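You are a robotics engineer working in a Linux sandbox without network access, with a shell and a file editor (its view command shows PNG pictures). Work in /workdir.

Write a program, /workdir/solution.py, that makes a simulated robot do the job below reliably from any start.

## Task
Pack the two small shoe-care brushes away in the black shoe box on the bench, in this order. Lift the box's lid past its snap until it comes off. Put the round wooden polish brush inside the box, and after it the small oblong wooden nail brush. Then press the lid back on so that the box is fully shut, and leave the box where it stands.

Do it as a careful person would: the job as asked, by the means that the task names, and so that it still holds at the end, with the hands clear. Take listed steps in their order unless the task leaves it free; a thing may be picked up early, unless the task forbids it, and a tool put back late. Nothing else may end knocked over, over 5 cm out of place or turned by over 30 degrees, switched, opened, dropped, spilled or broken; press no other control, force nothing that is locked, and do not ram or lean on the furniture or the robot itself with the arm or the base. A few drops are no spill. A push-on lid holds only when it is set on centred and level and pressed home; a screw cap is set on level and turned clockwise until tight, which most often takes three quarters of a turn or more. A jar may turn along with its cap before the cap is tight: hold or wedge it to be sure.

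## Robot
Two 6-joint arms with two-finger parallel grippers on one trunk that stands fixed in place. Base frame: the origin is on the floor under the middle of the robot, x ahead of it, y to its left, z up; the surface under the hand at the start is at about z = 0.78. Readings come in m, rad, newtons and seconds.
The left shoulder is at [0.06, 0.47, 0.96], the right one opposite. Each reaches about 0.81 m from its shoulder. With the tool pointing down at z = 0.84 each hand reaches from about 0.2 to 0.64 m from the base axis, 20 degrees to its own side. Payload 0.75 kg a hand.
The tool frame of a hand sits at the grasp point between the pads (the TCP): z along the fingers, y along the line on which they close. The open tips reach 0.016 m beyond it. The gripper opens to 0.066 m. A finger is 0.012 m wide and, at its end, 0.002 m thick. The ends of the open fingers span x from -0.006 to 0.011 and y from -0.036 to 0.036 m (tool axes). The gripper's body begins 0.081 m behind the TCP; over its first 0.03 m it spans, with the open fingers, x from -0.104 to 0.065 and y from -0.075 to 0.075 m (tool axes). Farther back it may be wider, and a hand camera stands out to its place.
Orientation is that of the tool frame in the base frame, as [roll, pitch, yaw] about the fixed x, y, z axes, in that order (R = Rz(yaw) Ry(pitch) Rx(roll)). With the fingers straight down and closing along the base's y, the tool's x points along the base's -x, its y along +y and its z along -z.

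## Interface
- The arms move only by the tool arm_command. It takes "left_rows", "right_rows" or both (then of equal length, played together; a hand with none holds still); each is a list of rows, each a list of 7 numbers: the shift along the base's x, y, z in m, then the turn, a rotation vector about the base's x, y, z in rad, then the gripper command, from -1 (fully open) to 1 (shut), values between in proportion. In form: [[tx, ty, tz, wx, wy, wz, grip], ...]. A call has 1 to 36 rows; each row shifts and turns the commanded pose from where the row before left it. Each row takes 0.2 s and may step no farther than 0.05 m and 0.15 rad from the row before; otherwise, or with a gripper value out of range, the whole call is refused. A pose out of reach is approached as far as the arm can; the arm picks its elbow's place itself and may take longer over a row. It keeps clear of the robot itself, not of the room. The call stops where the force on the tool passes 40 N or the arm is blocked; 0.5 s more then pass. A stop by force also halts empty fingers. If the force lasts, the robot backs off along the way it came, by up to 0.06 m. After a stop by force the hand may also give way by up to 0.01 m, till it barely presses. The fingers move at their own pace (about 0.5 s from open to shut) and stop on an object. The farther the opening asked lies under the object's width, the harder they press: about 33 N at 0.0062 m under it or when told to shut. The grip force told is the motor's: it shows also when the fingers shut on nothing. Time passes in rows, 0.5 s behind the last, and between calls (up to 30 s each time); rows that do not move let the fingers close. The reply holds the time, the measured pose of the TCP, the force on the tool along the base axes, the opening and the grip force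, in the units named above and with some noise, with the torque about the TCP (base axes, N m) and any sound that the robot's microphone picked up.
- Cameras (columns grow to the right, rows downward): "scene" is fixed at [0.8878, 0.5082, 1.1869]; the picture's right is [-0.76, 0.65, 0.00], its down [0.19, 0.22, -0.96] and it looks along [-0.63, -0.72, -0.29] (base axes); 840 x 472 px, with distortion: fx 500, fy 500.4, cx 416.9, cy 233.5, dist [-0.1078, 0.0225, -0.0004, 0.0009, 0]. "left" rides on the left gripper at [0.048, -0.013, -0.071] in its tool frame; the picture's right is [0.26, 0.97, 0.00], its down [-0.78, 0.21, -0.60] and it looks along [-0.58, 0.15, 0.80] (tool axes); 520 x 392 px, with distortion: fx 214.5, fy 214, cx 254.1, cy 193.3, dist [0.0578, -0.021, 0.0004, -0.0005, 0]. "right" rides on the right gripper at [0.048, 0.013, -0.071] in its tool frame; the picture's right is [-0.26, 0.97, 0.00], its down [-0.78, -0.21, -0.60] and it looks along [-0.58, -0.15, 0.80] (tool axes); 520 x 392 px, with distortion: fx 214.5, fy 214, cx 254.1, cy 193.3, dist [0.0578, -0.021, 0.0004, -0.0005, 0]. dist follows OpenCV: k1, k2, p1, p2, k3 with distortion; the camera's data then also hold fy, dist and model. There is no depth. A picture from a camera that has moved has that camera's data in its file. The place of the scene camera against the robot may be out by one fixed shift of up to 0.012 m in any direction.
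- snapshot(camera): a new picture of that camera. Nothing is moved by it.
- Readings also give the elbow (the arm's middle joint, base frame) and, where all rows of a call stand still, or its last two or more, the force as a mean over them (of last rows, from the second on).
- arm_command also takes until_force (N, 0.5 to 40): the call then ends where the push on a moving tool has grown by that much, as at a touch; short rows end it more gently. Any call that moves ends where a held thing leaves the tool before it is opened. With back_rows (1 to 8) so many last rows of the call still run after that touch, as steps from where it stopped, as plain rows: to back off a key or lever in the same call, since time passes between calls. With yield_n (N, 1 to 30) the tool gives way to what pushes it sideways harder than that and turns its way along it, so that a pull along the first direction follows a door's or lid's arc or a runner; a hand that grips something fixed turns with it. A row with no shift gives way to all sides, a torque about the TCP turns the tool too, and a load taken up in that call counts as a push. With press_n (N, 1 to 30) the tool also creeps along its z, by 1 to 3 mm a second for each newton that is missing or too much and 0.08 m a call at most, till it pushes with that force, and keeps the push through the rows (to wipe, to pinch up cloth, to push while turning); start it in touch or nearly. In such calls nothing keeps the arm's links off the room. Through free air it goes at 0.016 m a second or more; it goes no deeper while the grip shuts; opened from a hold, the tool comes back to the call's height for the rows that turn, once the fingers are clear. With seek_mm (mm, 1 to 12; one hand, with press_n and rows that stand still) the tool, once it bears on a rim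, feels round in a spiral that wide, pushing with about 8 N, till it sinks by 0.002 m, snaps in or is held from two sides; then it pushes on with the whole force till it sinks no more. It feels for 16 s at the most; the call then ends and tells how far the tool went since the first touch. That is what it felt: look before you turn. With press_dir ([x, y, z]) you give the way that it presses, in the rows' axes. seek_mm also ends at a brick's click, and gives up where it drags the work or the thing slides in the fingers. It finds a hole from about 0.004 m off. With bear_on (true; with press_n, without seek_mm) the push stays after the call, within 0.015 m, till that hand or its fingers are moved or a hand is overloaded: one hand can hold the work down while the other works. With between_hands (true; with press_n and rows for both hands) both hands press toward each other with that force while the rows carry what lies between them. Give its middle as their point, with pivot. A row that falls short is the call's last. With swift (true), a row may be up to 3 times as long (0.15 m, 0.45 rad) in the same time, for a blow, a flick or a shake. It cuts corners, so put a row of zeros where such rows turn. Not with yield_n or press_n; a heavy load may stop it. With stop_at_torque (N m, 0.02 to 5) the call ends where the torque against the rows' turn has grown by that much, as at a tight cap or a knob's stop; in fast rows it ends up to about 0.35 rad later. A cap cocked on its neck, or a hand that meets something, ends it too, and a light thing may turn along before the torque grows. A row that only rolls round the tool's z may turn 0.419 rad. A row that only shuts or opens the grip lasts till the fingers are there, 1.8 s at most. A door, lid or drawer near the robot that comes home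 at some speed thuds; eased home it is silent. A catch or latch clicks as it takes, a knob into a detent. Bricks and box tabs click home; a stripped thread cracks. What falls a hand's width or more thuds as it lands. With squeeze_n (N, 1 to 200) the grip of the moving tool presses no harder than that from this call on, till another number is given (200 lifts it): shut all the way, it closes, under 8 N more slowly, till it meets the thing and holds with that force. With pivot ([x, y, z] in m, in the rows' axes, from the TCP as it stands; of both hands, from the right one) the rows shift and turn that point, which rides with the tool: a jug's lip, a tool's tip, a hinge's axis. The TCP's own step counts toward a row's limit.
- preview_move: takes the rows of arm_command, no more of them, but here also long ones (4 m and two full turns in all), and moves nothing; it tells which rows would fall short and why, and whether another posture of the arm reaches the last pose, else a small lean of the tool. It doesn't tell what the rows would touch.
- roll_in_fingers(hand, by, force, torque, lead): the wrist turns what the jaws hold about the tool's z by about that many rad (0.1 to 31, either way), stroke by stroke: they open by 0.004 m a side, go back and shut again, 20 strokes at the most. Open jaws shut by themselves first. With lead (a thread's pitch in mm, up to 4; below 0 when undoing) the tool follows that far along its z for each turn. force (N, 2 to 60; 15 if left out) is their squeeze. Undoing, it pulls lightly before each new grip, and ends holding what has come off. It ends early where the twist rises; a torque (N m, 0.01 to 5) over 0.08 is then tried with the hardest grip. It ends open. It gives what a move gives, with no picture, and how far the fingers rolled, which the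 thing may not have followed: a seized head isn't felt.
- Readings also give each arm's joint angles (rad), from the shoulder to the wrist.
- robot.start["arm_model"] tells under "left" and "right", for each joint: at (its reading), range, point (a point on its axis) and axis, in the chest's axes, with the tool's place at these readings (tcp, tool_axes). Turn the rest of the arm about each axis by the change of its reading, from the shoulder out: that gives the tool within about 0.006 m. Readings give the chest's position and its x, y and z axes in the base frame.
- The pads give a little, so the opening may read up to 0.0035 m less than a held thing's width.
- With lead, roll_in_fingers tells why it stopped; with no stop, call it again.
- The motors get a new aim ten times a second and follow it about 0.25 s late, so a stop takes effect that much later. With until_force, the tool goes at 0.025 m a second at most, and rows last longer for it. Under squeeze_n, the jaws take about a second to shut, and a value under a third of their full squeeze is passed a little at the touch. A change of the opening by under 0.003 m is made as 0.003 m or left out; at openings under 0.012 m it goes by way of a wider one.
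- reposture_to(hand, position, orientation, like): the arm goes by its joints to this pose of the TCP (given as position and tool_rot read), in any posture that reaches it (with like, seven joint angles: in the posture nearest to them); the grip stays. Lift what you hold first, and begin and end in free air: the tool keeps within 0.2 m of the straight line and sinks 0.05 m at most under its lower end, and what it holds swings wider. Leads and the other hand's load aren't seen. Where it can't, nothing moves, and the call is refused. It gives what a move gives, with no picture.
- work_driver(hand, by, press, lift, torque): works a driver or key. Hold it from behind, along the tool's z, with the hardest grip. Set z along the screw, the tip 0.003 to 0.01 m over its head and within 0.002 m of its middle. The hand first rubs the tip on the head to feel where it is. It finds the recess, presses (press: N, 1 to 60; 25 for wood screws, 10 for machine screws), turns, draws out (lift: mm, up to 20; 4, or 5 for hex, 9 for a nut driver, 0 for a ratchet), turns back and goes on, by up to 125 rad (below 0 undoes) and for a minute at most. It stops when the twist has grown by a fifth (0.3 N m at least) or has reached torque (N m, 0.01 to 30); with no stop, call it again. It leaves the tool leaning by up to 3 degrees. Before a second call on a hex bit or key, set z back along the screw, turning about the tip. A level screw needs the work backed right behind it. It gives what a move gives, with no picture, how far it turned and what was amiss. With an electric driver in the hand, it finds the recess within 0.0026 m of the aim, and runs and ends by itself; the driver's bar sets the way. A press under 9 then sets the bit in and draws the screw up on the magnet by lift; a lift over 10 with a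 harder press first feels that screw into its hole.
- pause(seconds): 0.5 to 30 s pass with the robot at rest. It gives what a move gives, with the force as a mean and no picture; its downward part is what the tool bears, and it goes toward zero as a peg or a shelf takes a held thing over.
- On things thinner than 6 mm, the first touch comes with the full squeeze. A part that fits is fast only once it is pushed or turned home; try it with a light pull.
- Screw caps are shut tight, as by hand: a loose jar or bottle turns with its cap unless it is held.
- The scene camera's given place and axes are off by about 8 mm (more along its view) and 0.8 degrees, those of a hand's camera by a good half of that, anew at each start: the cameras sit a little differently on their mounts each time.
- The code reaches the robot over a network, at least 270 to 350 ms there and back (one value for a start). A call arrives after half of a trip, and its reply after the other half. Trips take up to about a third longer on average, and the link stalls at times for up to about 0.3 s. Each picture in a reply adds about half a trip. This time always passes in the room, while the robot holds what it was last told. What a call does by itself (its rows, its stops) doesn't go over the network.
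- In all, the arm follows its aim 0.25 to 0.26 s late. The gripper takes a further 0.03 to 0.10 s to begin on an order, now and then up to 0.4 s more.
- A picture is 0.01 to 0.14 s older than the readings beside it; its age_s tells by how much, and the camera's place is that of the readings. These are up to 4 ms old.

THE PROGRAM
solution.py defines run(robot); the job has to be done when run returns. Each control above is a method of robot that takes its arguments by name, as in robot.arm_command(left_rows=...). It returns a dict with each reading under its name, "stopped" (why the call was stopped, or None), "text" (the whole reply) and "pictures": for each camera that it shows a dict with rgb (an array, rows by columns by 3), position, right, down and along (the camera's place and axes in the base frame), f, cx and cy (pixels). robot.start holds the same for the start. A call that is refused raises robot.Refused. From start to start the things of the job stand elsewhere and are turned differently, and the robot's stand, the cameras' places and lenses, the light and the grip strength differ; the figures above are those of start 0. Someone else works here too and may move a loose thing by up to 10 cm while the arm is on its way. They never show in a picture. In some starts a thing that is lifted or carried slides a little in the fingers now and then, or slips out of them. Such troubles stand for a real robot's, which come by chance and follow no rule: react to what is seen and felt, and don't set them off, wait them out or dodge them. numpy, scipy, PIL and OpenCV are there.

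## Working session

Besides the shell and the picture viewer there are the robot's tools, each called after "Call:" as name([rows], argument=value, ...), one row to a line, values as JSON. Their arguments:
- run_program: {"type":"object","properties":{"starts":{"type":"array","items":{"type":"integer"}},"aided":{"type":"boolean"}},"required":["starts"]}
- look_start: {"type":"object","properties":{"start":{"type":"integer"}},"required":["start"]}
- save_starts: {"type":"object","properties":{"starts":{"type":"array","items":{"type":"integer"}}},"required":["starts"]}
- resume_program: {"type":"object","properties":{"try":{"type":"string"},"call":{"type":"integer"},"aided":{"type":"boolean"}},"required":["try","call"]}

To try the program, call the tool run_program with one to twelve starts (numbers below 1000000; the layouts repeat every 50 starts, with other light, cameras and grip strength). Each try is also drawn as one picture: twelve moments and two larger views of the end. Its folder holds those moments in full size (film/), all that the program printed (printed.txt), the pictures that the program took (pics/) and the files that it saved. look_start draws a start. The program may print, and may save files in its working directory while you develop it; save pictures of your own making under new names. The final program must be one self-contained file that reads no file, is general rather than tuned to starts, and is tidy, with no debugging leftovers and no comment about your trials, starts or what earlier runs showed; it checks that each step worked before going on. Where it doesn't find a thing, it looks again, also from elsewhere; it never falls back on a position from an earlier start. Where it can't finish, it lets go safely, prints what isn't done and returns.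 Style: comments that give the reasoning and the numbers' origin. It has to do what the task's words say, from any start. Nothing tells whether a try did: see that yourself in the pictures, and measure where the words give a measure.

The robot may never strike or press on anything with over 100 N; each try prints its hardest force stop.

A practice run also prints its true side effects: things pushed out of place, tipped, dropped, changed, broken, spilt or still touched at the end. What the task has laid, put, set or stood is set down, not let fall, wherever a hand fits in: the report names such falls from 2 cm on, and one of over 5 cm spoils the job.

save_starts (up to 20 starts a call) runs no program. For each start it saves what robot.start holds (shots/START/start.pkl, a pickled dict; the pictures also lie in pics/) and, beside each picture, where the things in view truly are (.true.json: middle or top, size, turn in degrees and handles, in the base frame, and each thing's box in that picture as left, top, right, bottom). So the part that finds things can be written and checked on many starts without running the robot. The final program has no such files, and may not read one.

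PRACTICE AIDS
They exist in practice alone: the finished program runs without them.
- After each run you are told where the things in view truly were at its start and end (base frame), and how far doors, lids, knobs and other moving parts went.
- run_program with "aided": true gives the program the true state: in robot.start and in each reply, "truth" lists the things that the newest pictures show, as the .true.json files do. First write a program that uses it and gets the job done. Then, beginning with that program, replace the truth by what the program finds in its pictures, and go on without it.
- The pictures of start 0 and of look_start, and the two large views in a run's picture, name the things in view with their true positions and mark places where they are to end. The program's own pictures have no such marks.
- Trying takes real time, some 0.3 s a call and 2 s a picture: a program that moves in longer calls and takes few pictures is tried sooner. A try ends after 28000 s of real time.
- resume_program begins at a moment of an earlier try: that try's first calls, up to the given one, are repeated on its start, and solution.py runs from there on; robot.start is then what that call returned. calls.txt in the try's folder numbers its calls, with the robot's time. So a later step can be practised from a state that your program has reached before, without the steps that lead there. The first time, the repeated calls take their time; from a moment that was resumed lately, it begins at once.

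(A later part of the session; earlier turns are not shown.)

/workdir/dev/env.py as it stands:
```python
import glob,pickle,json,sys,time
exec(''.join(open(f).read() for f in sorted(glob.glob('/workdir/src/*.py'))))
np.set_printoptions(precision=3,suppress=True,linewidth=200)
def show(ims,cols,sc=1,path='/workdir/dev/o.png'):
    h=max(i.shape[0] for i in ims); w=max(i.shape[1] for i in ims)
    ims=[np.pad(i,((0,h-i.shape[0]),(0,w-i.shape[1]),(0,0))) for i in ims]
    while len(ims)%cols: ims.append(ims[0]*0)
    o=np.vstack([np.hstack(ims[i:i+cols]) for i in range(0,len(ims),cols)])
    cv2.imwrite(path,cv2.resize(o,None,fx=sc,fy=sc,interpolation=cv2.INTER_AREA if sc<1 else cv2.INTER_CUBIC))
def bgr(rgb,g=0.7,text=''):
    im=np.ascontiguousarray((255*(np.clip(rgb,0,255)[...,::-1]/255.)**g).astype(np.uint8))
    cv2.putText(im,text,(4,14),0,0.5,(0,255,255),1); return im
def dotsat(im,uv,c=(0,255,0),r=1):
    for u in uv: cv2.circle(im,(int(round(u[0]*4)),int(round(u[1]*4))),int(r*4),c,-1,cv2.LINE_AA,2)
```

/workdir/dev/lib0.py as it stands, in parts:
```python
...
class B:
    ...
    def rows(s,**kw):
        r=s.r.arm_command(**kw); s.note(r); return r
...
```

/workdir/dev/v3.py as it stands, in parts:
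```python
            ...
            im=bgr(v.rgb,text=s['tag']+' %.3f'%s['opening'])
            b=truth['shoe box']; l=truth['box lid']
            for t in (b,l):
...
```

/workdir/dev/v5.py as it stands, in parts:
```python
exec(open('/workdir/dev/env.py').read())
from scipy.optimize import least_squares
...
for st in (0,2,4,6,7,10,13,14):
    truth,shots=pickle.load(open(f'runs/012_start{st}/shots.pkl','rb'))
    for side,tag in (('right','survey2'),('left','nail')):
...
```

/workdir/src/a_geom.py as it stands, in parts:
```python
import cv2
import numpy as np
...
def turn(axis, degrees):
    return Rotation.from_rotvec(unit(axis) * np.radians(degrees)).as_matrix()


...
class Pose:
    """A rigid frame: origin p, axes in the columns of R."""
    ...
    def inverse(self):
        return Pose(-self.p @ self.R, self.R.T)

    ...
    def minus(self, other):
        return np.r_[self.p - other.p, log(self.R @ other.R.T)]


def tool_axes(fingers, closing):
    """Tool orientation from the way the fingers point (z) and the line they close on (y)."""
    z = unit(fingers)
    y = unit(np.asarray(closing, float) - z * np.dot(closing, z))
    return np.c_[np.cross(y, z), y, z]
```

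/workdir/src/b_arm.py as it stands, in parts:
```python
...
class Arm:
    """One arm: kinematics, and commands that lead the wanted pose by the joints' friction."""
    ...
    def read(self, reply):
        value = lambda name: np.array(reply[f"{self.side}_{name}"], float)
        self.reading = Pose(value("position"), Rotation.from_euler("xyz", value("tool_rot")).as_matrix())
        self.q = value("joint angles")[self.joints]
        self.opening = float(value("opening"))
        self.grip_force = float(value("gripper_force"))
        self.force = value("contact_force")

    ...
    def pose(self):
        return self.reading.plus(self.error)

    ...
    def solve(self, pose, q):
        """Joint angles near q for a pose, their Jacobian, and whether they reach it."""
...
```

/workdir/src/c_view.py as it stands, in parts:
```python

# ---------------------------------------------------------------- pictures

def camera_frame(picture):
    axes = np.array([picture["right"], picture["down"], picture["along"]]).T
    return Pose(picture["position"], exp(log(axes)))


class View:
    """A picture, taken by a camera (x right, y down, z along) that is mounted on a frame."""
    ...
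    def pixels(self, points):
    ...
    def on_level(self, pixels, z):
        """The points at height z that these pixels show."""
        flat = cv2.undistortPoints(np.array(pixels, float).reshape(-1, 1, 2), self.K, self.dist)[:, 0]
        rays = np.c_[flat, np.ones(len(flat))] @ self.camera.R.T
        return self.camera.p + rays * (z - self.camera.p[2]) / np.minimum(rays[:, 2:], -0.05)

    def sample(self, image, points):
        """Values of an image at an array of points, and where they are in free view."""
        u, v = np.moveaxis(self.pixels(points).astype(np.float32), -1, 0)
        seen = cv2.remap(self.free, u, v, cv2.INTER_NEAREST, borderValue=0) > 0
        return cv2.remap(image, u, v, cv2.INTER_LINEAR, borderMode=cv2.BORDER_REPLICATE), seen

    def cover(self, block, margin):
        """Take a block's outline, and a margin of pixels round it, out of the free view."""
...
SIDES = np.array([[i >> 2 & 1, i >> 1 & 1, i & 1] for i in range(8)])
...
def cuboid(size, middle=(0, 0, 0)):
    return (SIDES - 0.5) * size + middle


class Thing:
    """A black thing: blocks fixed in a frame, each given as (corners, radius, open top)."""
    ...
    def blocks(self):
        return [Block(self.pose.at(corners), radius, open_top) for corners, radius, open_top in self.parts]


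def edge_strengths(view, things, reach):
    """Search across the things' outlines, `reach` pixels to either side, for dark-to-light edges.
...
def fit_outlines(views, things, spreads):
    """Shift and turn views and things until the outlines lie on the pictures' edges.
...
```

View /workdir/dev/o.png

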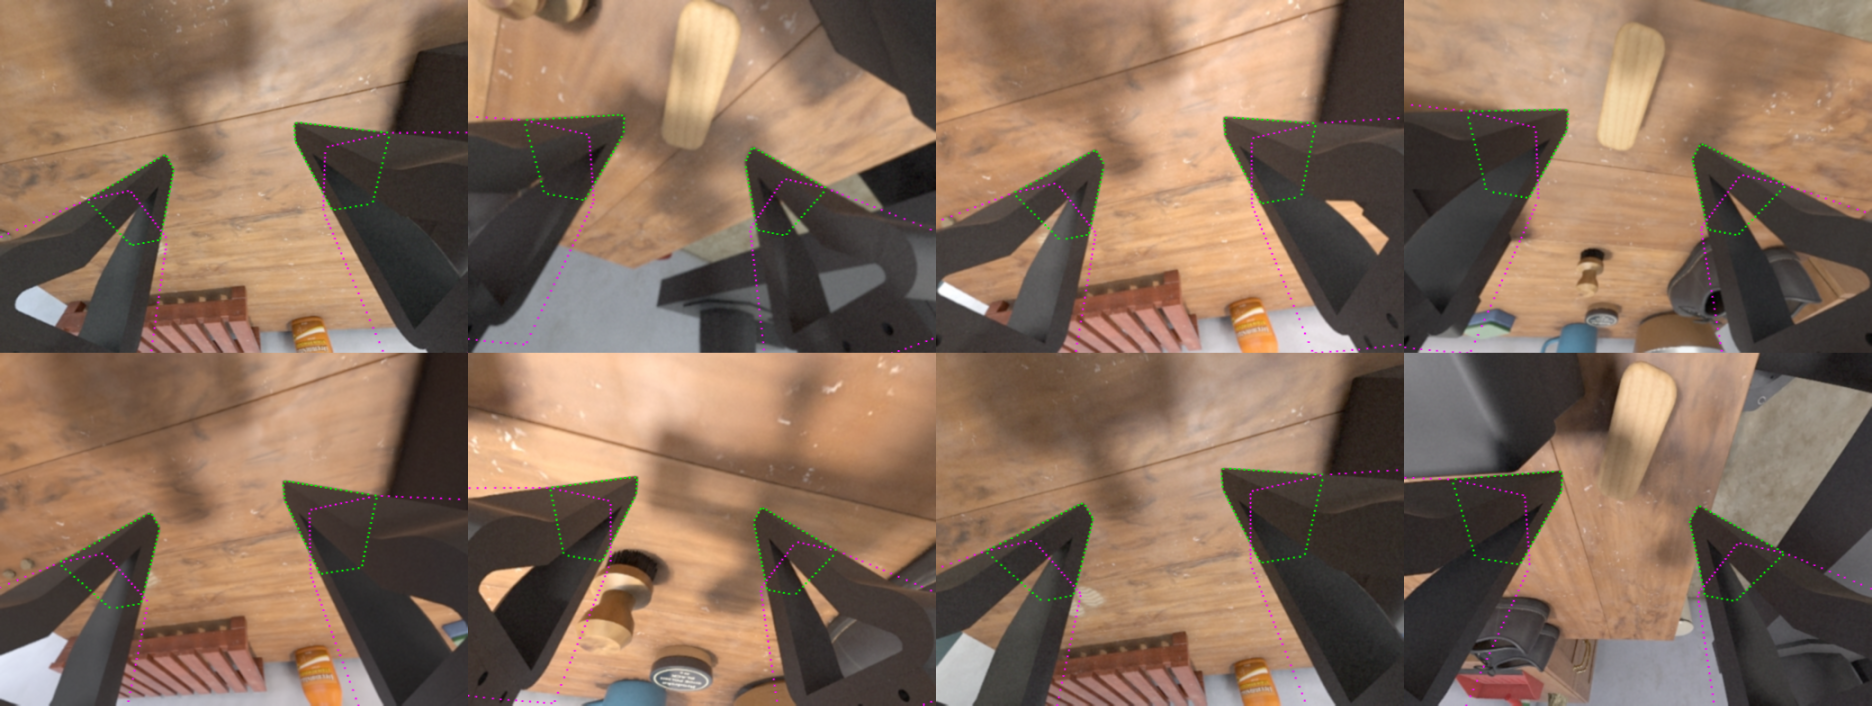

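```bash
cd /workdir
cat > src/d_things.py <<'E'


# ---------------------------------------------------------------- what the things look like

BENCH = 0.78
BOX = np.array([0.191, 0.311, 0.116])       # across, along, high
LID = np.array([0.199, 0.319, 0.036])
SHUT = Pose([0, 0, 0.102])                  # middle of the shut lid over the box's foot
BOX_PART = (cuboid(BOX, [0, 0, BOX[2] / 2]), 0.0, True)
LID_PART = (cuboid(LID), 0.004, False)
SHUT_PARTS = BOX_PART, (cuboid(LID, SHUT.p), 0.004, False)

# Sections through a finger, fitted to its outline in the hand cameras: z, then the range of
# x, then the range of y beyond half the opening (tool axes).
FINGER = [(0.016, -0.0002, 0.0092, 0.0, 0.002), (-0.02, -0.0126, 0.0166, 0.0033, 0.0172),
          (-0.065, -0.027, 0.030, 0.005, 0.034)]


def finger_parts(opening, piece):
    sections = FINGER[piece:piece + 2]
    return [(np.array([[sections[k][1 + i], side * (opening / 2 + sections[k][3 + j]), sections[k][0]]
                       for i, j, k in SIDES]), 0.0, False) for side in (-1, 1)]


def hand_view(picture, pose, mount, opening):
    view = View(picture, pose, mount)
    for piece in (0, 1):
        for block in Thing(pose, *finger_parts(opening, piece)).blocks():
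            view.cover(block, 3)
    return view


def fit_mount(picture, mount, opening):
    """The camera's true place on the hand, from where its picture shows the finger tips."""
    view = View(picture, Pose(mount.p), Pose(R=mount.R))
    share, _ = fit_outlines([view], [Thing(Pose(), *finger_parts(opening, 0))], {view: [0.004] * 3 + [0.007] * 3})
    return view.camera, share
E
cat > dev/v6.py <<'E'
exec(open('/workdir/dev/env.py').read())
ims=[]
for st in (0,2,7,10,13):
    truth,shots=pickle.load(open(f'runs/012_start{st}/shots.pkl','rb'))
    start=pickle.load(open(f'shots/{st}/start.pkl','rb'))
    b=truth['shoe box']; box=Thing(Pose([*b['centre'][:2],BENCH],turn(Z,b['yaw']+90)),*SHUT_PARTS)
    for side,tag in (('right','survey2'),('left','nail')):
        s=[s for s in shots if s['side']==side and s['tag']==tag][0]
        mount,sh=fit_mount(s['pic'],Pose(*s['reading']).inverse()*camera_frame(s['pic']),.066)
        print(st,side,'mount %.2f'%sh,mount.p*1000)
        a=Arm(side,start)
        for s in [dict(side=side,tag='start',pic=start['pictures'][side],reading=(a.reading.p,a.reading.R),opening=.066)]+shots:
            if s['side']!=side or s['tag'] in('round2','nail2') or (side=='left' and s['tag']=='x'): continue
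            tool=Pose(*s['reading']); v=hand_view(s['pic'],tool,mount,s['opening'])
            t=time.time(); q=fit_outlines([v],[box],{v:[.007]*3+[.045]*3}); e=v.pose.minus(tool)
            print('    %-8s %.2f %3d'%(s['tag'],*q),np.round(e[:3]*1000),np.round(np.degrees(e[3:]),1),'tool',np.round(np.degrees(e[3:]@tool.R),1))
            if st in(7,):
                im=bgr(v.rgb*(.6+.4*v.free[...,None]),text=s['tag']); dotsat(im,v.pixels(edge_strengths(v,[box],3)[1])); ims.append(im)
print(time.time()-t)
show(ims,4,.9)
E
python3 dev/v6.py
```

```text
0 right mount 0.66 [ 51.718  12.302 -71.786]
    start    1.00  54 [ 6. -4. -2.] [-2.6 -0.6  1.6] tool [ 2.6 -0.6 -1.6]
    survey   1.00  19 [-3. -0. -1.] [-0.4  1.4  1.2] tool [ 0.4  1.4 -1.2]
    survey2  0.79  11 [-4.  0. -1.] [-0.1  0.9  1.9] tool [ 0.1  0.9 -1.9]
    round    0.72  48 [-4.  6.  7.] [-0.3  0.1  0.4] tool [0.3 0.4 0. ]
    x        0.71  64 [-10.   6.   3.] [ 1.3 -2.4 -0.1] tool [ 1.1 -1.3 -2.1]
    nail     0.62  44 [ 3. 12. -1.] [ 1.5 -2.3  1. ] tool [-1.5  0.7 -2.4]
0 left mount 0.66 [ 49.819  -8.171 -74.712]
    start    0.92  36 [-2.  1.  1.] [-0.2  0.4  1.2] tool [ 0.2  0.4 -1.2]
    survey   1.00  13 [-0.  0. -0.] [-0.2  0.3  0.7] tool [ 0.2  0.3 -0.7]
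    survey2  1.00  13 [ 0. -1.  0.] [-0.4  0.4  0.7] tool [ 0.5  0.4 -0.7]
    round    1.00  23 [ 3.  2. -1.] [-1.   0.6  0.5] tool [ 0.9  0.5 -0.7]
    nail     1.00  23 [-2.  1.  1.] [-0.1  0.2 -0. ] tool [-0.2 -0.   0.1]
2 right mount 0.66 [ 48.458  14.55  -72.924]
    start    1.00  64 [-3. -1.  2.] [0.1 0.4 1.3] tool [-0.1  0.4 -1.3]
    survey   0.91  21 [2. 3. 2.] [ 2.  -0.4  2.6] tool [-1.9 -0.4 -2.6]
    survey2  1.00  13 [0. 3. 2.] [ 2.   0.2 -0.3] tool [-2.   0.2  0.3]
    round    0.89  51 [9. 1. 5.] [ 1.8 -1.2 -2.5] tool [-1.9 -2.5 -0.9]
    x        0.69  56 [ 4. -3.  8.] [ 1.1 -1.9 -0.5] tool [ 1.3 -1.1 -1.5]
    nail     0.71  45 [10.  1.  6.] [ 1.1 -1.7 -2.7] tool [-1.2 -2.9 -1.3]
2 left mount 0.65 [ 45.275 -12.019 -72.657]
    start    0.98  59 [-1. -1.  1.] [0.9 0.3 2.6] tool [-0.9  0.4 -2.6]
    survey   1.00  15 [ 0.  1. -0.] [0.5 0.3 1.8] tool [-0.5  0.3 -1.8]
    survey2  1.00  12 [ 0.  0. -0.] [0.2 0.9 1.7] tool [-0.2  0.9 -1.7]
    round    0.00   0 [0. 0. 0.] [0. 0. 0.] tool [0. 0. 0.]
    nail     0.27   4 [ 0. -1.  1.] [-0.6 -0.7 -0.4] tool [ 0.5 -0.7  0.4]
7 right mount 0.65 [ 44.391  10.879 -63.928]
    start    1.00  78 [ 0. -7. -0.] [-1.4  1.  -1.1] tool [1.4 1.  1.1]
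    survey   0.95  18 [-1.  1.  1.] [ 0.9  1.  -0.1] tool [-0.9  1.   0.1]
    survey2  1.00  13 [0. 2. 1.] [ 1.1  1.9 -2.5] tool [-1.2  1.9  2.5]
    round    0.65  39 [ 7. -1. 12.] [ 2.7  3.  -2.3] tool [-2.8 -1.8  3.3]
    x        0.82  61 [12. -2. 10.] [2.5 1.2 1.9] tool [-2.2 -2.5  0.3]
    nail     0.63  41 [9. 2. 5.] [ 3.9 -0.4 -2.9] tool [-4.  -2.9  0. ]
7 left mount 0.54 [ 48.135 -13.7   -67.931]
    start    1.00  29 [-2.  8.  1.] [3.5 1.  1.9] tool [-3.5  1.  -1.9]
    survey   1.00  19 [-1.  6. -2.] [3.5 0.9 1.4] tool [-3.5  0.9 -1.4]
    survey2  1.00  14 [ 0.  5. -2.] [2.8 0.7 1.8] tool [-2.8  0.7 -1.9]
    round    0.00   0 [0. 0. 0.] [0. 0. 0.] tool [0. 0. 0.]
    nail     1.00  26 [-1.  7. -2.] [1.7 2.3 1.9] tool [-0.1  2.8 -1.9]
10 right mount 0.65 [ 46.118  12.225 -63.14 ]
    start    1.00  71 [-4. -8.  3.] [-1.6  0.5 -1.3] tool [1.6 0.6 1.3]
    survey   0.95  21 [-0.  1.  1.] [0.8 1.1 0.4] tool [-0.8  1.1 -0.4]
    survey2  1.00  14 [0. 2. 2.] [ 1.3  1.7 -2.4] tool [-1.3  1.7  2.4]
    round    0.77  47 [ 5. -3. 13.] [ 2.7  2.7 -1.7] tool [-2.7 -1.2  2.9]
    x        0.88  67 [10. -1. 11.] [2.8 1.4 2.3] tool [-2.7 -2.8  0.3]
    nail     0.68  45 [6. 2. 4.] [ 5.  -0.7 -2.5] tool [-5.1 -2.6 -0.2]
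10 left mount 0.53 [ 44.991 -12.366 -69.777]
    start    0.98  49 [-0. -4.  2.] [-1.9 -1.5  0.1] tool [ 1.9 -1.5 -0.1]
    survey   1.00  17 [ 2. -1.  1.] [-1.2 -1.5 -0. ] tool [ 1.2 -1.5  0. ]
    survey2  1.00  12 [ 0. -1.  1.] [-1.  -0.5 -0.9] tool [ 0.9 -0.5  0.9]
    round    0.00   0 [0. 0. 0.] [0. 0. 0.] tool [0. 0. 0.]
    nail     1.00  14 [ 0. -3.  1.] [-1.2 -0.1 -0.4] tool [ 1.2 -0.1  0.4]
13 right mount 0.66 [ 50.178  13.234 -68.719]
    start    1.00  63 [0. 3. 3.] [ 1.7 -1.3 -1. ] tool [-1.7 -1.2  1. ]
    survey   0.89  16 [4. 1. 1.] [ 0.6 -2.8 -0.1] tool [-0.6 -2.8  0. ]
    survey2  1.00  14 [0. 1. 0.] [ 0.4 -0.2  0.2] tool [-0.4 -0.2 -0.2]
    round    0.74  50 [-0. -0.  8.] [-3.7  2.3 -0.5] tool [ 3.7 -0.3  2.4]
    x        0.76  71 [ 1.  0. -3.] [-2.9  2.   0.4] tool [-1.2  2.9  1.6]
    nail     0.93  66 [ 5.  6. -4.] [-2.6  2.2 -0.5] tool [2.5 0.7 2.3]
13 left mount 0.66 [ 46.181  -9.354 -69.581]
    start    0.94  45 [0. 1. 0.] [ 0.5 -0.9 -0. ] tool [-0.5 -0.9 -0. ]
    survey   1.00  13 [ 1.  1. -0.] [ 0.8 -0.5 -0.2] tool [-0.8 -0.5  0.2]
    survey2  1.00  12 [ 1.  1. -0.] [ 0.6 -0.4  0.2] tool [-0.6 -0.4 -0.2]
    round    1.00   7 [ 0.  1. -1.] [0.5 0.1 0.3] tool [-0.6  0.1 -0.2]
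    nail     0.00   0 [0. 0. 0.] [0. 0. 0.] tool [0. 0. 0.]
0.0029332637786865234
```

View /workdir/dev/o.png

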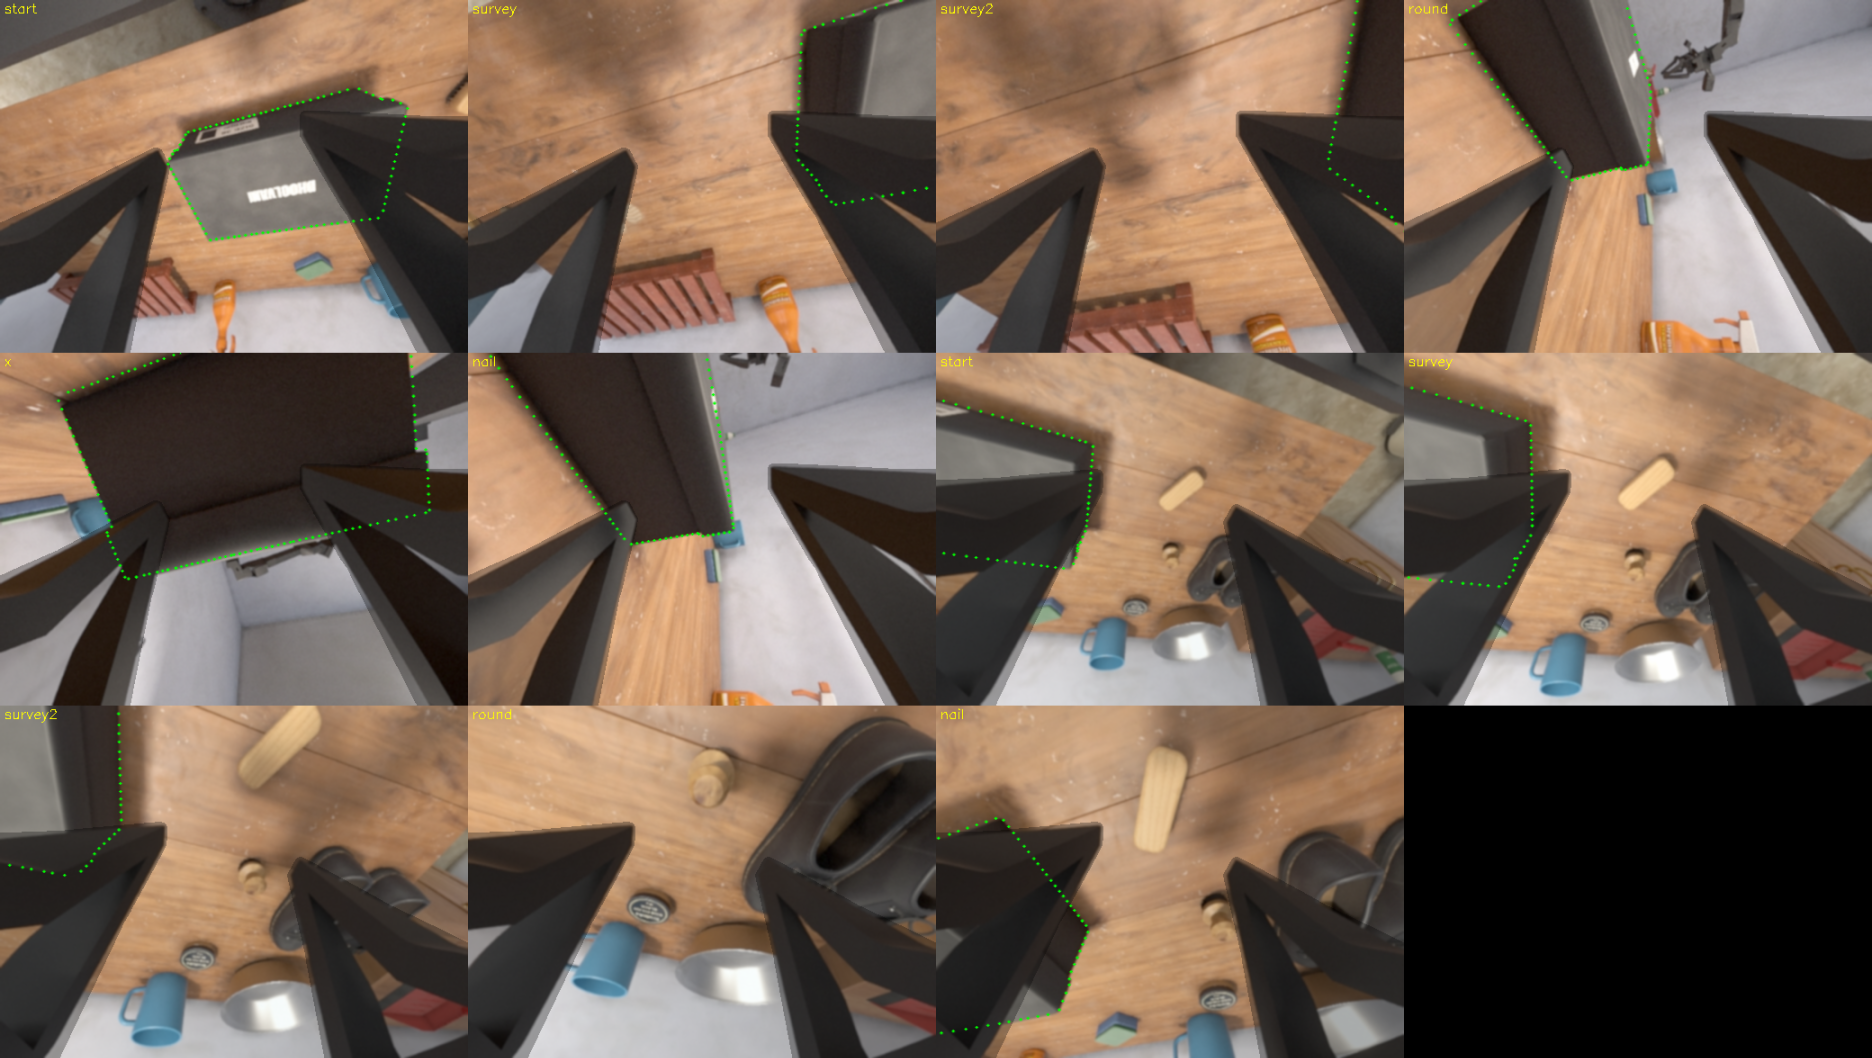

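```bash
cd /workdir && cat > dev/v7.py <<'E'
exec(open('/workdir/dev/env.py').read())
for st in (0,2,7,10,13):
    truth,shots=pickle.load(open(f'runs/012_start{st}/shots.pkl','rb'))
    start=pickle.load(open(f'shots/{st}/start.pkl','rb'))
    b=truth['shoe box']; box=Thing(Pose([*b['centre'][:2],BENCH],turn(Z,b['yaw']+90)),*SHUT_PARTS)
    side,tag='right','survey2'
    s=[s for s in shots if s['side']==side and s['tag']==tag][0]
    mount,sh=fit_mount(s['pic'],Pose(*s['reading']).inverse()*camera_frame(s['pic']),.066)
    a=Arm(side,start); q=a.q; rows=[]
    for s in [dict(side=side,tag='start',pic=start['pictures'][side],reading=(a.reading.p,a.reading.R),opening=.066)]+shots:
        if s['side']!=side: continue
        tool=Pose(*s['reading']); v=hand_view(s['pic'],tool,mount,s['opening'])
        q,J,ok=a.solve(tool,a.q)
        for _ in range(2): fit_outlines([v],[box],{v:[.007]*3+[.045]*3})
        e=v.pose.minus(tool)
        _,P,O,S,free=edge_strengths(v,[box],3); g=(S.max(1)>.1)&(abs(S.argmax(1)-3)<=1)
        A=np.c_[O,np.cross(P-v.pose.p,O)][g]
        rows.append((s['tag'],A,e,J,q))
    for name,mk in (('base',lambda J,R:np.eye(6)*np.r_[[.007]*3,[.045]*3]),('joint',lambda J,R:J*.03)):
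        M=np.vstack([A@mk(J,None) for t,A,e,J,q in rows]); y=np.concatenate([A@e for t,A,e,J,q in rows])
        x=np.linalg.solve(M.T@M/4+np.eye(6),M.T@y/4)
        print(st,name,'px rms',[(t,round(float(np.sqrt(np.mean((A@(e-mk(J,None)@x))**2))),1)) for t,A,e,J,q in rows], np.round(np.degrees(x*.03),1) if name=='joint' else '')
E
python3 dev/v7.py
```

```text
0 base px rms [('start', 2.7), ('survey', 4.4), ('survey2', 4.6), ('round', 2.2), ('round2', 1.5), ('x', 1.5), ('nail', 2.1), ('nail2', 3.0)] 
0 joint px rms [('start', 2.7), ('survey', 1.8), ('survey2', 2.2), ('round', 1.7), ('round2', 1.1), ('x', 1.5), ('nail', 2.3), ('nail2', 3.4)] [ 0.7 -0.8  0.2 -0.7  0.7 -0.8]
2 base px rms [('start', 2.4), ('survey', 4.8), ('survey2', 2.2), ('round', 2.9), ('round2', 2.3), ('x', 3.4), ('nail', 2.6), ('nail2', 3.0)] 
2 joint px rms [('start', 1.8), ('survey', 1.9), ('survey2', 1.0), ('round', 2.1), ('round2', 0.9), ('x', 1.7), ('nail', 1.9), ('nail2', 2.7)] [-0.6 -1.3  0.8  1.8 -0.2 -0.9]
7 base px rms [('start', 3.8), ('survey', 4.4), ('survey2', 4.1), ('round', 2.1), ('round2', 2.2), ('x', 2.3), ('nail', 3.1), ('nail2', 6.1)] 
7 joint px rms [('start', 1.8), ('survey', 2.7), ('survey2', 2.4), ('round', 2.7), ('round2', 1.0), ('x', 1.9), ('nail', 2.6), ('nail2', 6.3)] [-0.7  1.2 -2.4  1.2  3.1  1.8]
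10 base px rms [('start', 3.3), ('survey', 4.2), ('survey2', 2.7), ('round', 2.9), ('round2', 1.9), ('x', 2.8), ('nail', 3.4), ('nail2', 3.5)] 
10 joint px rms [('start', 2.0), ('survey', 2.4), ('survey2', 1.5), ('round', 2.6), ('round2', 0.8), ('x', 1.6), ('nail', 3.6), ('nail2', 3.9)] [-0.5  0.1 -1.4  1.   2.8  2. ]
13 base px rms [('start', 3.6), ('survey', 5.4), ('survey2', 4.5), ('round', 3.8), ('round2', 1.9), ('x', 2.7), ('nail', 2.2), ('nail2', 2.6)] 
13 joint px rms [('start', 0.7), ('survey', 2.4), ('survey2', 0.9), ('round', 1.9), ('round2', 1.2), ('x', 1.2), ('nail', 0.9), ('nail2', 1.4)] [ 0.6 -0.7  0.8 -0.3 -2.3  2. ]
```

```bash
cd /workdir
cat > dev/p1.py <<'E'
exec(open('/workdir/dev/env.py').read())
def surface(c,step=.009):
    n=[int(np.linalg.norm(c[0]-c[k])/step)+2 for k in (4,2,1)]
    u=np.stack(np.meshgrid(*[np.linspace(0,1,k) for k in n],indexing='ij'),-1).reshape(-1,3)
    u=u[((u==0)|(u==1)).any(1)]
    return np.prod(np.where(SIDES[None],u[:,None],1-u[:,None]),-1)@c
def span(x,y,z): return np.array([[x[i],y[j],z[k]] for i,j,k in SIDES])
def hand(op,rail=-.072):
    parts=[c for p in(0,1) for c,_,_ in finger_parts(op,p)]
    parts+=[span((-.025,.025),(-.075,.075),(rail,-.095)),span((.025,.065),(-.026,0),(-.067,-.09)),span((-.108,-.05),(-.03,.03),(-.083,-.11)),span((-.03,.03),(-.03,.03),(-.095,-.16))]
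    return np.concatenate([surface(c) for c in parts])
SH=np.array([.06,.47,.96]); down=tool_axes(-Z,Y)
for rail,m,lim in ((-.072,.008,.585),(-.081,.006,.59)):
  H=hand(.045,rail); print(len(H),rail,m,lim)
  for bx,by in ((.46,-.05),(.46,-.1),(.51,-.1),(.46,-.15),(.51,-.15)):
    res=[]
    g=np.stack(np.meshgrid(np.arange(-.06,.061,.01),np.arange(.02,.13,.01)),-1).reshape(-1,2)
    for yaw in range(-180,180,15):
      for lx in (0,-10,10,-20,20):
        for ly in (0,-10,10,-20,20,-30,30):
            R=turn(Z,yaw)@down@turn(Y,ly)@turn(X,lx)
            w=np.c_[g+[bx,by],np.full(len(g),.82)]-.2*R[:,2]; ok=np.linalg.norm(w-SH,axis=1)<lim
            if not ok.any(): continue
            P=H@R.T; P=P[P[:,2]<.125]; xy=np.abs(g[ok,None]+P[:,:2])
            ins=(xy<BOX[:2]/2-.003-m).all(-1); out=(xy<BOX[:2]/2+m).all(-1)
            z=(np.where(ins,.783,np.where(out,.896+m/2,.78))-P[:,2]).max(1); k=z.argmin()
            res.append((round(z[k]-.783,3),yaw,lx,ly,*np.round(g[ok][k],2)))
    for lxm,lym in((0,10),(0,20),(0,30),(20,20)):
        r=sorted([r for r in res if abs(r[2])<=lxm and abs(r[3])<=lym],key=lambda r:r[0]+.0002*(abs(r[2])+abs(r[3])))
        print('  ',bx,by,'lean<=',lxm,lym,[tuple(float(x) for x in q) for q in r[:2]])
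E
time python3 dev/p1.py
```

```text
1212 -0.072 0.008 0.585
   0.46 -0.05 lean<= 0 10 [(0.017, -75.0, 0.0, -10.0, 0.0, 0.06), (0.017, -60.0, 0.0, -10.0, 0.01, 0.07)]
   0.46 -0.05 lean<= 0 20 [(0.017, -75.0, 0.0, -10.0, 0.0, 0.06), (0.017, -60.0, 0.0, -10.0, 0.01, 0.07)]
   0.46 -0.05 lean<= 0 30 [(0.017, -75.0, 0.0, -10.0, 0.0, 0.06), (0.017, -60.0, 0.0, -10.0, 0.01, 0.07)]
   0.46 -0.05 lean<= 20 20 [(0.017, -75.0, 0.0, -10.0, 0.0, 0.06), (0.017, -60.0, 0.0, -10.0, 0.01, 0.07)]
   0.46 -0.1 lean<= 0 10 [(0.05, 90.0, 0.0, 10.0, -0.02, 0.1), (0.05, 105.0, 0.0, 10.0, -0.02, 0.09)]
   0.46 -0.1 lean<= 0 20 [(0.038, 90.0, 0.0, 20.0, 0.0, 0.09), (0.05, 90.0, 0.0, 10.0, -0.02, 0.1)]
   0.46 -0.1 lean<= 0 30 [(0.018, -75.0, 0.0, -30.0, 0.01, 0.04), (0.018, -60.0, 0.0, -30.0, 0.02, 0.04)]
   0.46 -0.1 lean<= 20 20 [(0.025, -120.0, -20.0, -20.0, 0.01, 0.04), (0.025, -105.0, -20.0, -20.0, 0.02, 0.04)]
   0.51 -0.1 lean<= 0 10 [(0.099, 105.0, 0.0, 10.0, -0.04, 0.12), (0.106, -180.0, 0.0, 10.0, -0.06, 0.11)]
   0.51 -0.1 lean<= 0 20 [(0.065, 90.0, 0.0, 20.0, -0.03, 0.1), (0.072, -90.0, 0.0, -20.0, -0.03, 0.1)]
   0.51 -0.1 lean<= 0 30 [(0.065, 90.0, 0.0, 20.0, -0.03, 0.1), (0.067, 90.0, 0.0, 30.0, -0.02, 0.08)]
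   0.51 -0.1 lean<= 20 20 [(0.065, 90.0, 0.0, 20.0, -0.03, 0.1), (0.068, 90.0, 10.0, 10.0, -0.02, 0.11)]
   0.46 -0.15 lean<= 0 10 [(0.106, 90.0, 0.0, 10.0, -0.05, 0.12), (0.106, 120.0, 0.0, 10.0, -0.05, 0.12)]
   0.46 -0.15 lean<= 0 20 [(0.078, 90.0, 0.0, 20.0, -0.03, 0.11), (0.078, 105.0, 0.0, 20.0, -0.02, 0.1)]
   0.46 -0.15 lean<= 0 30 [(0.067, 90.0, 0.0, 30.0, -0.02, 0.08), (0.074, 105.0, 0.0, 30.0, -0.01, 0.08)]
   0.46 -0.15 lean<= 20 20 [(0.067, 90.0, 20.0, 20.0, 0.02, 0.1), (0.073, 90.0, 10.0, 20.0, -0.01, 0.1)]
   0.51 -0.15 lean<= 0 10 []
   0.51 -0.15 lean<= 0 20 [(0.108, 120.0, 0.0, 20.0, -0.05, 0.11), (0.108, 135.0, 0.0, 20.0, -0.05, 0.11)]
   0.51 -0.15 lean<= 0 30 [(0.09, 105.0, 0.0, 30.0, -0.03, 0.1), (0.09, 120.0, 0.0, 30.0, -0.02, 0.09)]
   0.51 -0.15 lean<= 20 20 [(0.092, 90.0, 20.0, 20.0, -0.01, 0.11), (0.094, -90.0, -20.0, -20.0, -0.01, 0.11)]
1166 -0.081 0.006 0.59
   0.46 -0.05 lean<= 0 10 [(0.017, -105.0, 0.0, -10.0, -0.01, 0.06), (0.017, -90.0, 0.0, -10.0, -0.01, 0.05)]
   0.46 -0.05 lean<= 0 20 [(0.017, -105.0, 0.0, -10.0, -0.01, 0.06), (0.017, -90.0, 0.0, -10.0, -0.01, 0.05)]
   0.46 -0.05 lean<= 0 30 [(0.017, -105.0, 0.0, -10.0, -0.01, 0.06), (0.017, -90.0, 0.0, -10.0, -0.01, 0.05)]
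   0.46 -0.05 lean<= 20 20 [(0.017, -105.0, 0.0, -10.0, -0.01, 0.06), (0.017, -90.0, 0.0, -10.0, -0.01, 0.05)]
   0.46 -0.1 lean<= 0 10 [(0.02, 90.0, 0.0, 10.0, -0.01, 0.1), (0.046, 105.0, 0.0, 10.0, -0.02, 0.09)]
   0.46 -0.1 lean<= 0 20 [(0.018, -60.0, 0.0, -20.0, 0.01, 0.06), (0.02, 90.0, 0.0, 10.0, -0.01, 0.1)]
   0.46 -0.1 lean<= 0 30 [(0.018, -60.0, 0.0, -20.0, 0.01, 0.06), (0.02, 90.0, 0.0, 10.0, -0.01, 0.1)]
   0.46 -0.1 lean<= 20 20 [(0.018, -60.0, 0.0, -20.0, 0.01, 0.06), (0.02, 90.0, 0.0, 10.0, -0.01, 0.1)]
   0.51 -0.1 lean<= 0 10 [(0.078, 90.0, 0.0, 10.0, -0.04, 0.12), (0.085, -90.0, 0.0, -10.0, -0.04, 0.12)]
   0.51 -0.1 lean<= 0 20 [(0.064, 90.0, 0.0, 20.0, -0.03, 0.1), (0.064, 105.0, 0.0, 20.0, -0.02, 0.09)]
   0.51 -0.1 lean<= 0 30 [(0.049, 90.0, 0.0, 30.0, -0.01, 0.08), (0.058, -180.0, 0.0, 30.0, -0.03, 0.08)]
   0.51 -0.1 lean<= 20 20 [(0.053, 90.0, 20.0, 10.0, 0.02, 0.11), (0.061, 90.0, 10.0, 20.0, 0.01, 0.1)]
   0.46 -0.15 lean<= 0 10 [(0.092, 105.0, 0.0, 10.0, -0.04, 0.12), (0.098, 135.0, 0.0, 10.0, -0.05, 0.11)]
   0.46 -0.15 lean<= 0 20 [(0.064, 90.0, 0.0, 20.0, -0.03, 0.1), (0.067, -90.0, 0.0, -20.0, -0.03, 0.1)]
   0.46 -0.15 lean<= 0 30 [(0.049, 90.0, 0.0, 30.0, -0.01, 0.08), (0.064, 90.0, 0.0, 20.0, -0.03, 0.1)]
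   0.46 -0.15 lean<= 20 20 [(0.061, 90.0, 10.0, 20.0, 0.01, 0.1), (0.064, 90.0, 0.0, 20.0, -0.03, 0.1)]
   0.51 -0.15 lean<= 0 10 []
   0.51 -0.15 lean<= 0 20 [(0.095, 120.0, 0.0, 20.0, -0.04, 0.11), (0.102, 105.0, 0.0, 20.0, -0.04, 0.12)]
   0.51 -0.15 lean<= 0 30 [(0.084, 105.0, 0.0, 30.0, -0.03, 0.09), (0.089, 90.0, 0.0, 30.0, -0.04, 0.1)]
   0.51 -0.15 lean<= 20 20 [(0.074, 90.0, 20.0, 20.0, -0.01, 0.1), (0.079, -90.0, -20.0, -20.0, -0.01, 0.1)]
real	0m15.169s
user	0m14.289s
sys	0m0.796s
```

```bash
cd /workdir
cat > src/e_brush.py <<'E'


# ---------------------------------------------------------------- finding the brushes

def rings(profile, stretch=(0.0, 0.0)):
    """Points on rings (height, radius), each pulled apart by `stretch` into a rounded oblong."""
    angles = (np.arange(16) + 0.5) * np.pi / 8
    ways = np.c_[np.cos(angles), np.sin(angles)]
    return np.concatenate([np.c_[ways * radius + np.sign(ways) * stretch, np.full(16, z)] for z, radius in profile])


class Brush:
    """A brush: convex pieces of wood, its bristles, and the ways it can lie on the bench."""

    def __init__(self, name, wood, bristles, tilts):
        self.name, self.wood = name, wood
        self.points = np.concatenate([*wood, bristles])
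        self.middle = np.array([0, 0, self.points[:, 2].max() / 2])
        # Each resting pose has the brush's middle over the origin.
        self.rests = [Pose(-R @ self.middle * [1, 1, 0] - Z * (self.points @ R[2]).min(), R) for R in tilts]


ROUND = Brush("round polish brush",
              [rings([(0.019, 0.022), (0.027, 0.022), (0.032, 0.0115)]),
               rings([(0.036, 0.0115), (0.052, 0.0165), (0.061, 0.011)])],
              rings([(0.0, 0.020)]), [np.eye(3), turn(Y, 95)])
NAIL = Brush("nail brush",
             [rings([(0.016, 0.009), (0.019, 0.010), (0.031, 0.010), (0.034, 0.007)], (0.0375, 0.008))],
             rings([(0.0, 0.005)], (0.034, 0.008)), [np.eye(3), turn(X, 90), turn(X, 180)])


def woodiness(view):
    """0 to 1: how much each pixel looks like the brushes' wood.

    That wood is yellower than the bench by 0.08 or more in hue, against a grain of 0.015. The
    bench's own hue drifts with brightness and saturation, and a little from plank to plank.
    """
    red, green, blue = np.moveaxis(view.rgb, -1, 0)
    brown = (red - blue > 14 + 0.07 * red) & (red + 4 > green) & (green > blue) & (view.free > 0)
    if brown.sum() < 3000:
        return np.zeros(brown.shape, np.float32)
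    hue = (green - blue) / np.maximum(red - blue, 1)
    terms = [np.clip(term, *np.percentile(term[brown], [4, 96])) for term in (red / 255, blue / (red + 1))]
    terms = np.stack([np.ones_like(hue), *terms], -1)
    A, b = terms[brown][::11], hue[brown][::11]
    miss = b - np.median(b)
    for _ in range(4):
        weight = 1 / (1 + (miss / 0.03) ** 2)
        drift = np.linalg.lstsq(A * weight[:, None], b * weight, rcond=None)[0]
        miss = b - A @ drift
    yellow = (hue - terms @ drift).astype(np.float32)
    plain = (brown & (np.abs(yellow) < 0.04)).astype(np.float32)
    yellow -= cv2.GaussianBlur(yellow * plain, (0, 0), 20) / (cv2.GaussianBlur(plain, (0, 0), 20) + 0.05)
    return cv2.GaussianBlur(np.clip(yellow / 0.08, 0, 1) * brown, (0, 0), 0.7)


def wood_outline(view, brush, pose):
    mask = np.zeros(view.free.shape, np.uint8)
    for piece in brush.wood:
        corners = cv2.convexHull(np.rint(view.pixels(pose.at(piece)) * 16).astype(np.int32))
        cv2.fillConvexPoly(mask, corners, 1, shift=4)
    return mask


def climb(score, start, steps):
    """Coordinate search for the best score, with ever shorter steps."""
    at, best = np.array(start, float), score(start)
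    for shrink in (1, 2, 4, 8):
        for _ in range(6):
            before = best
            for step in np.vstack([np.diag(steps), -np.diag(steps)]) / shrink:
                value = score(at + step)
                if value > best:
                    at, best = at + step, value
            if best == before:
                break
    return best, at


Find = namedtuple("Find", "brush pose contrast visible")


def find_brushes(view, allowed):
    """Fit both brushes, in each resting pose, to every yellow patch at an allowed place."""
    wood = woodiness(view)
    # Bristles that point at the camera, and the knot in the knob, leave holes in a patch.
    patches = cv2.morphologyEx((wood > 0.55).astype(np.uint8), cv2.MORPH_OPEN, np.ones((3, 3)))
    patches = cv2.findContours(patches, cv2.RETR_EXTERNAL, cv2.CHAIN_APPROX_NONE)[0]
    filled = cv2.drawContours(np.zeros_like(wood), patches, -1, 0.7, cv2.FILLED)
    wood = np.maximum(wood, filled)
    gain = (wood - 0.45) * view.free
    finds = []
    for patch in sorted(patches, key=cv2.contourArea, reverse=True)[:12]:
        spots = view.on_level(patch[:, 0], BENCH + 0.03)
        if not (2e-4 < cv2.contourArea(spots[:, :2].astype(np.float32)) < 9e-3 and allowed(spots.mean(0))):
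            continue
        # One patch may be both brushes, so look at what the first fit leaves over.
        for _ in range(2):
            left_over = gain[patch[:, 0, 1], patch[:, 0, 0]] > 0
            if left_over.mean() < 0.25:
                break
            fits = []
            for brush in (ROUND, NAIL):
                for k, rest in enumerate(brush.rests):
                    def pose(at, rest=rest):
                        return Pose([at[0], at[1], BENCH], turn(Z, at[2])) * rest

                    def score(at, brush=brush):
                        return cv2.mean(gain * wood_outline(view, brush, pose(at)))[0]

                    start = max(([*spots[left_over].mean(0)[:2], yaw] for yaw in range(0, 360, 20)), key=score)
                    best, at = climb(score, start, [0.006, 0.006, 10])
                    # A brush stands on its bristles unless another pose fits clearly better.
                    fits.append((best * (0.88 if k else 1), brush, pose(at)))
            _, brush, pose = max(fits, key=lambda fit: fit[0])
            mask = wood_outline(view, brush, pose)
            size = int(np.sqrt(mask.sum()) / 10) + 1
            grown = [cv2.dilate(mask, np.ones((2 * k + 1, 2 * k + 1))) for k in (size, 3 * size)]
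            contrast = cv2.mean(wood, mask & view.free)[0] - cv2.mean(wood, (grown[1] - grown[0]) & view.free)[0]
            visible = view.sample(wood, pose.at(np.concatenate(brush.wood))[None])[1].mean()
            finds.append(Find(brush, pose, contrast, visible))
            gain[grown[0] > 0] = 0
    return finds
E
sed -i 's/^import cv2$/from collections import namedtuple\n\nimport cv2/' src/a_geom.py
cat > dev/v8.py <<'E'
exec(open('/workdir/dev/env.py').read())
ims=[]
for st in (0,2,6,7,10,13):
    truth,shots=pickle.load(open(f'runs/012_start{st}/shots.pkl','rb'))
    b=truth['shoe box']; box=Thing(Pose([*b['centre'][:2],BENCH],turn(Z,b['yaw']+90)),*SHUT_PARTS)
    s=[s for s in shots if s['side']=='left' and s['tag']=='nail'][0]
    mount,sh=fit_mount(s['pic'],Pose(*s['reading']).inverse()*camera_frame(s['pic']),.066)
    for s in shots:
        if s['side']!='left' or s['tag']=='x': continue
        v=hand_view(s['pic'],Pose(*s['reading']),mount,s['opening'])
        fit_outlines([v],[box],{v:[.007]*3+[.045]*3})
        t=time.time(); F=find_brushes(v,lambda p:.2<p[0]<.78 and -.1<p[1]<.45); t=time.time()-t
        o=''
        im=bgr(v.rgb,text=s['tag'])
        for f in F:
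            T=truth[f.brush.name]; d=f.pose.at(f.brush.middle)-T['centre']
            o+=' | %s %s c%.2f v%.2f'%(f.brush.name[:1]+('' if f.pose.R[2,2]>.9 else '~'),np.round(d[:2]*1000),f.contrast,f.visible)
            if f.brush is NAIL: o+=' y%.0f'%((np.degrees(np.arctan2(f.pose.R[1,0],f.pose.R[0,0]))-T['yaw']+90)%180-90)
            cv2.drawContours(im,cv2.findContours(wood_outline(v,f.brush,f.pose),0,1)[0],-1,(0,255,0) if f.contrast>.5 else (0,0,255),1)
        print(st,'%-7s %.1fs'%(s['tag'],t),o)
        if st in(6,13): ims.append(im[:290])
show(ims,3,1.1)
E
python3 dev/v8.py
```

```text
0 survey  0.2s  | n [ 3. -3.] c0.89 v0.50 y-0 | r [ 4. -4.] c0.58 v1.00 | r~ [ 77. 244.] c0.35 v1.00
0 survey2 0.2s  | n [-1. -0.] c0.92 v1.00 y-0 | r [ 0. -2.] c0.51 v0.62
0 round   0.1s  | r [ 2. -1.] c0.73 v1.00
0 round2  0.1s  | r [ 2. -0.] c0.70 v1.00
0 nail    0.3s  | n [-1. -0.] c0.92 v0.94 y-2 | n [-185.  135.] c0.91 v0.77 y-36 | n [116. -11.] c0.74 v0.44 y12 | n [-214.  -24.] c0.85 v0.27 y53
0 nail2   0.2s  | n [ 0. -2.] c0.89 v0.88 y-0 | n~ [-197.  109.] c0.69 v0.50 y-37
2 survey  0.4s  | n [-78. 228.] c0.80 v0.62 y-83 | n [-79. 165.] c0.64 v0.31 y-83 | n [ 2. -0.] c0.92 v0.50 y-0 | r~ [ 18. 212.] c0.57 v1.00 | r [ 6. -2.] c0.49 v1.00
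2 survey2 0.1s  | r [-1. -2.] c0.61 v1.00
2 round   0.1s  | r [ 2. -1.] c0.61 v1.00
2 round2  0.1s  | r [ 2. -1.] c0.52 v1.00
2 nail    0.3s  | n [ 1. -7.] c0.93 v1.00 y-3 | n [-77. 107.] c0.93 v0.38 y-86 | r [ 25. -21.] c0.54 v1.00
2 nail2   0.2s  | n [ 1. -0.] c0.93 v1.00 y1 | r [30. -3.] c0.52 v1.00
6 survey  0.3s  | n [2. 1.] c0.87 v1.00 y-2 | r [ 7. -4.] c0.55 v1.00 | r~ [ 75. 225.] c0.28 v1.00
6 survey2 0.2s  | r [-4. -3.] c0.61 v0.94 | n [227. 335.] c0.64 v0.25 y-69
6 round   0.1s  | r [6. 0.] c0.77 v1.00
6 round2  0.1s  | r [5. 0.] c0.65 v1.00
6 nail    0.4s  | n [-109.   22.] c0.75 v1.00 y-4 | n [-128.   61.] c0.44 v0.75 y16 | n [-1. -1.] c0.89 v1.00 y-5 | n [-82. 178.] c0.72 v0.25 y14 | r~ [-272.  139.] c0.26 v0.67
6 nail2   0.3s  | n [-112.   43.] c0.73 v0.94 y21 | n~ [-101.   50.] c0.48 v0.80 y18 | n [-0. 20.] c0.93 v1.00 y-3 | n~ [-68. 311.] c0.19 v1.00 y28
7 survey  0.3s  | n [-182.  167.] c0.72 v0.77 y-57 | n [-182.   72.] c0.66 v0.33 y-57 | n [ 0. -1.] c0.93 v1.00 y0 | r [-0.  0.] c0.66 v1.00
7 survey2 0.2s  | n [ 2. -2.] c0.92 v0.75 y2 | r [2. 1.] c0.68 v1.00 | r~ [92. 77.] c0.19 v1.00
7 round   0.3s  | r [ 7. -6.] c0.65 v1.00 | r~ [ 14. 140.] c0.37 v1.00 | r [106. 112.] c-0.14 v0.00 | r~ [108.  95.] c0.11 v0.34
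7 round2  0.1s  | r [ 6. -4.] c0.62 v1.00
7 nail    0.3s  | n [-2.  0.] c0.94 v1.00 y0 | r [-5.  3.] c0.69 v0.92 | r~ [ 39. 145.] c0.55 v0.14 | r [ 26. 113.] c-0.30 v0.00
7 nail2   0.2s  | n [ 0. -2.] c0.90 v1.00 y0 | r [-2.  3.] c0.65 v0.66
10 survey  0.3s  | n [-282.  307.] c0.92 v0.06 y89 | n [ 2. -1.] c0.88 v0.48 y2 | r [-1.  0.] c0.55 v1.00 | r~ [ 16. 181.] c0.46 v1.00
10 survey2 0.2s  | n [-8. -1.] c0.86 v0.52 y0 | r [-9. -1.] c0.61 v1.00
10 round   0.1s  | r [-7.  4.] c0.57 v1.00
10 round2  0.1s  | r [-3.  4.] c0.52 v1.00
10 nail    0.2s  | n [-4.  0.] c0.91 v1.00 y0 | r [-7.  3.] c0.49 v0.41
10 nail2   0.2s  | n [-3.  1.] c0.91 v1.00 y-1 | r [2. 6.] c0.52 v0.17
13 survey  0.2s  | r [0. 0.] c0.72 v1.00 | n [ 9. -3.] c0.77 v0.50 y7 | r~ [ 75. 126.] c0.55 v1.00
13 survey2 0.3s  | n [ 3. -1.] c0.84 v0.67 y-2 | r [-1.  0.] c0.79 v1.00 | n~ [ 58. 283.] c0.82 v0.47 y14
13 round   0.3s  | n [ 2. -2.] c0.80 v0.98 y-0 | r [-2.  0.] c0.80 v1.00 | n~ [ 63. 263.] c0.58 v0.50 y-57
13 round2  0.2s  | n [  9. -15.] c0.83 v0.73 y-0 | r [ 1. -3.] c0.67 v1.00
13 nail    0.7s  | n [-1. -5.] c0.79 v0.94 y1 | r~ [  52. -157.] c0.37 v0.67 | n [-283.  175.] c0.72 v0.19 y-3 | r~ [-150.  -87.] c0.31 v1.00 | n~ [-143.  -76.] c0.35 v0.17 y-17 | n~ [-138.  -75.] c0.18 v0.25 y-12 | r [-2. -3.] c0.64 v1.00
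13 nail2   0.2s  | n [-2. -4.] c0.93 v0.50 y1 | r [-2. -1.] c0.56 v1.00
```

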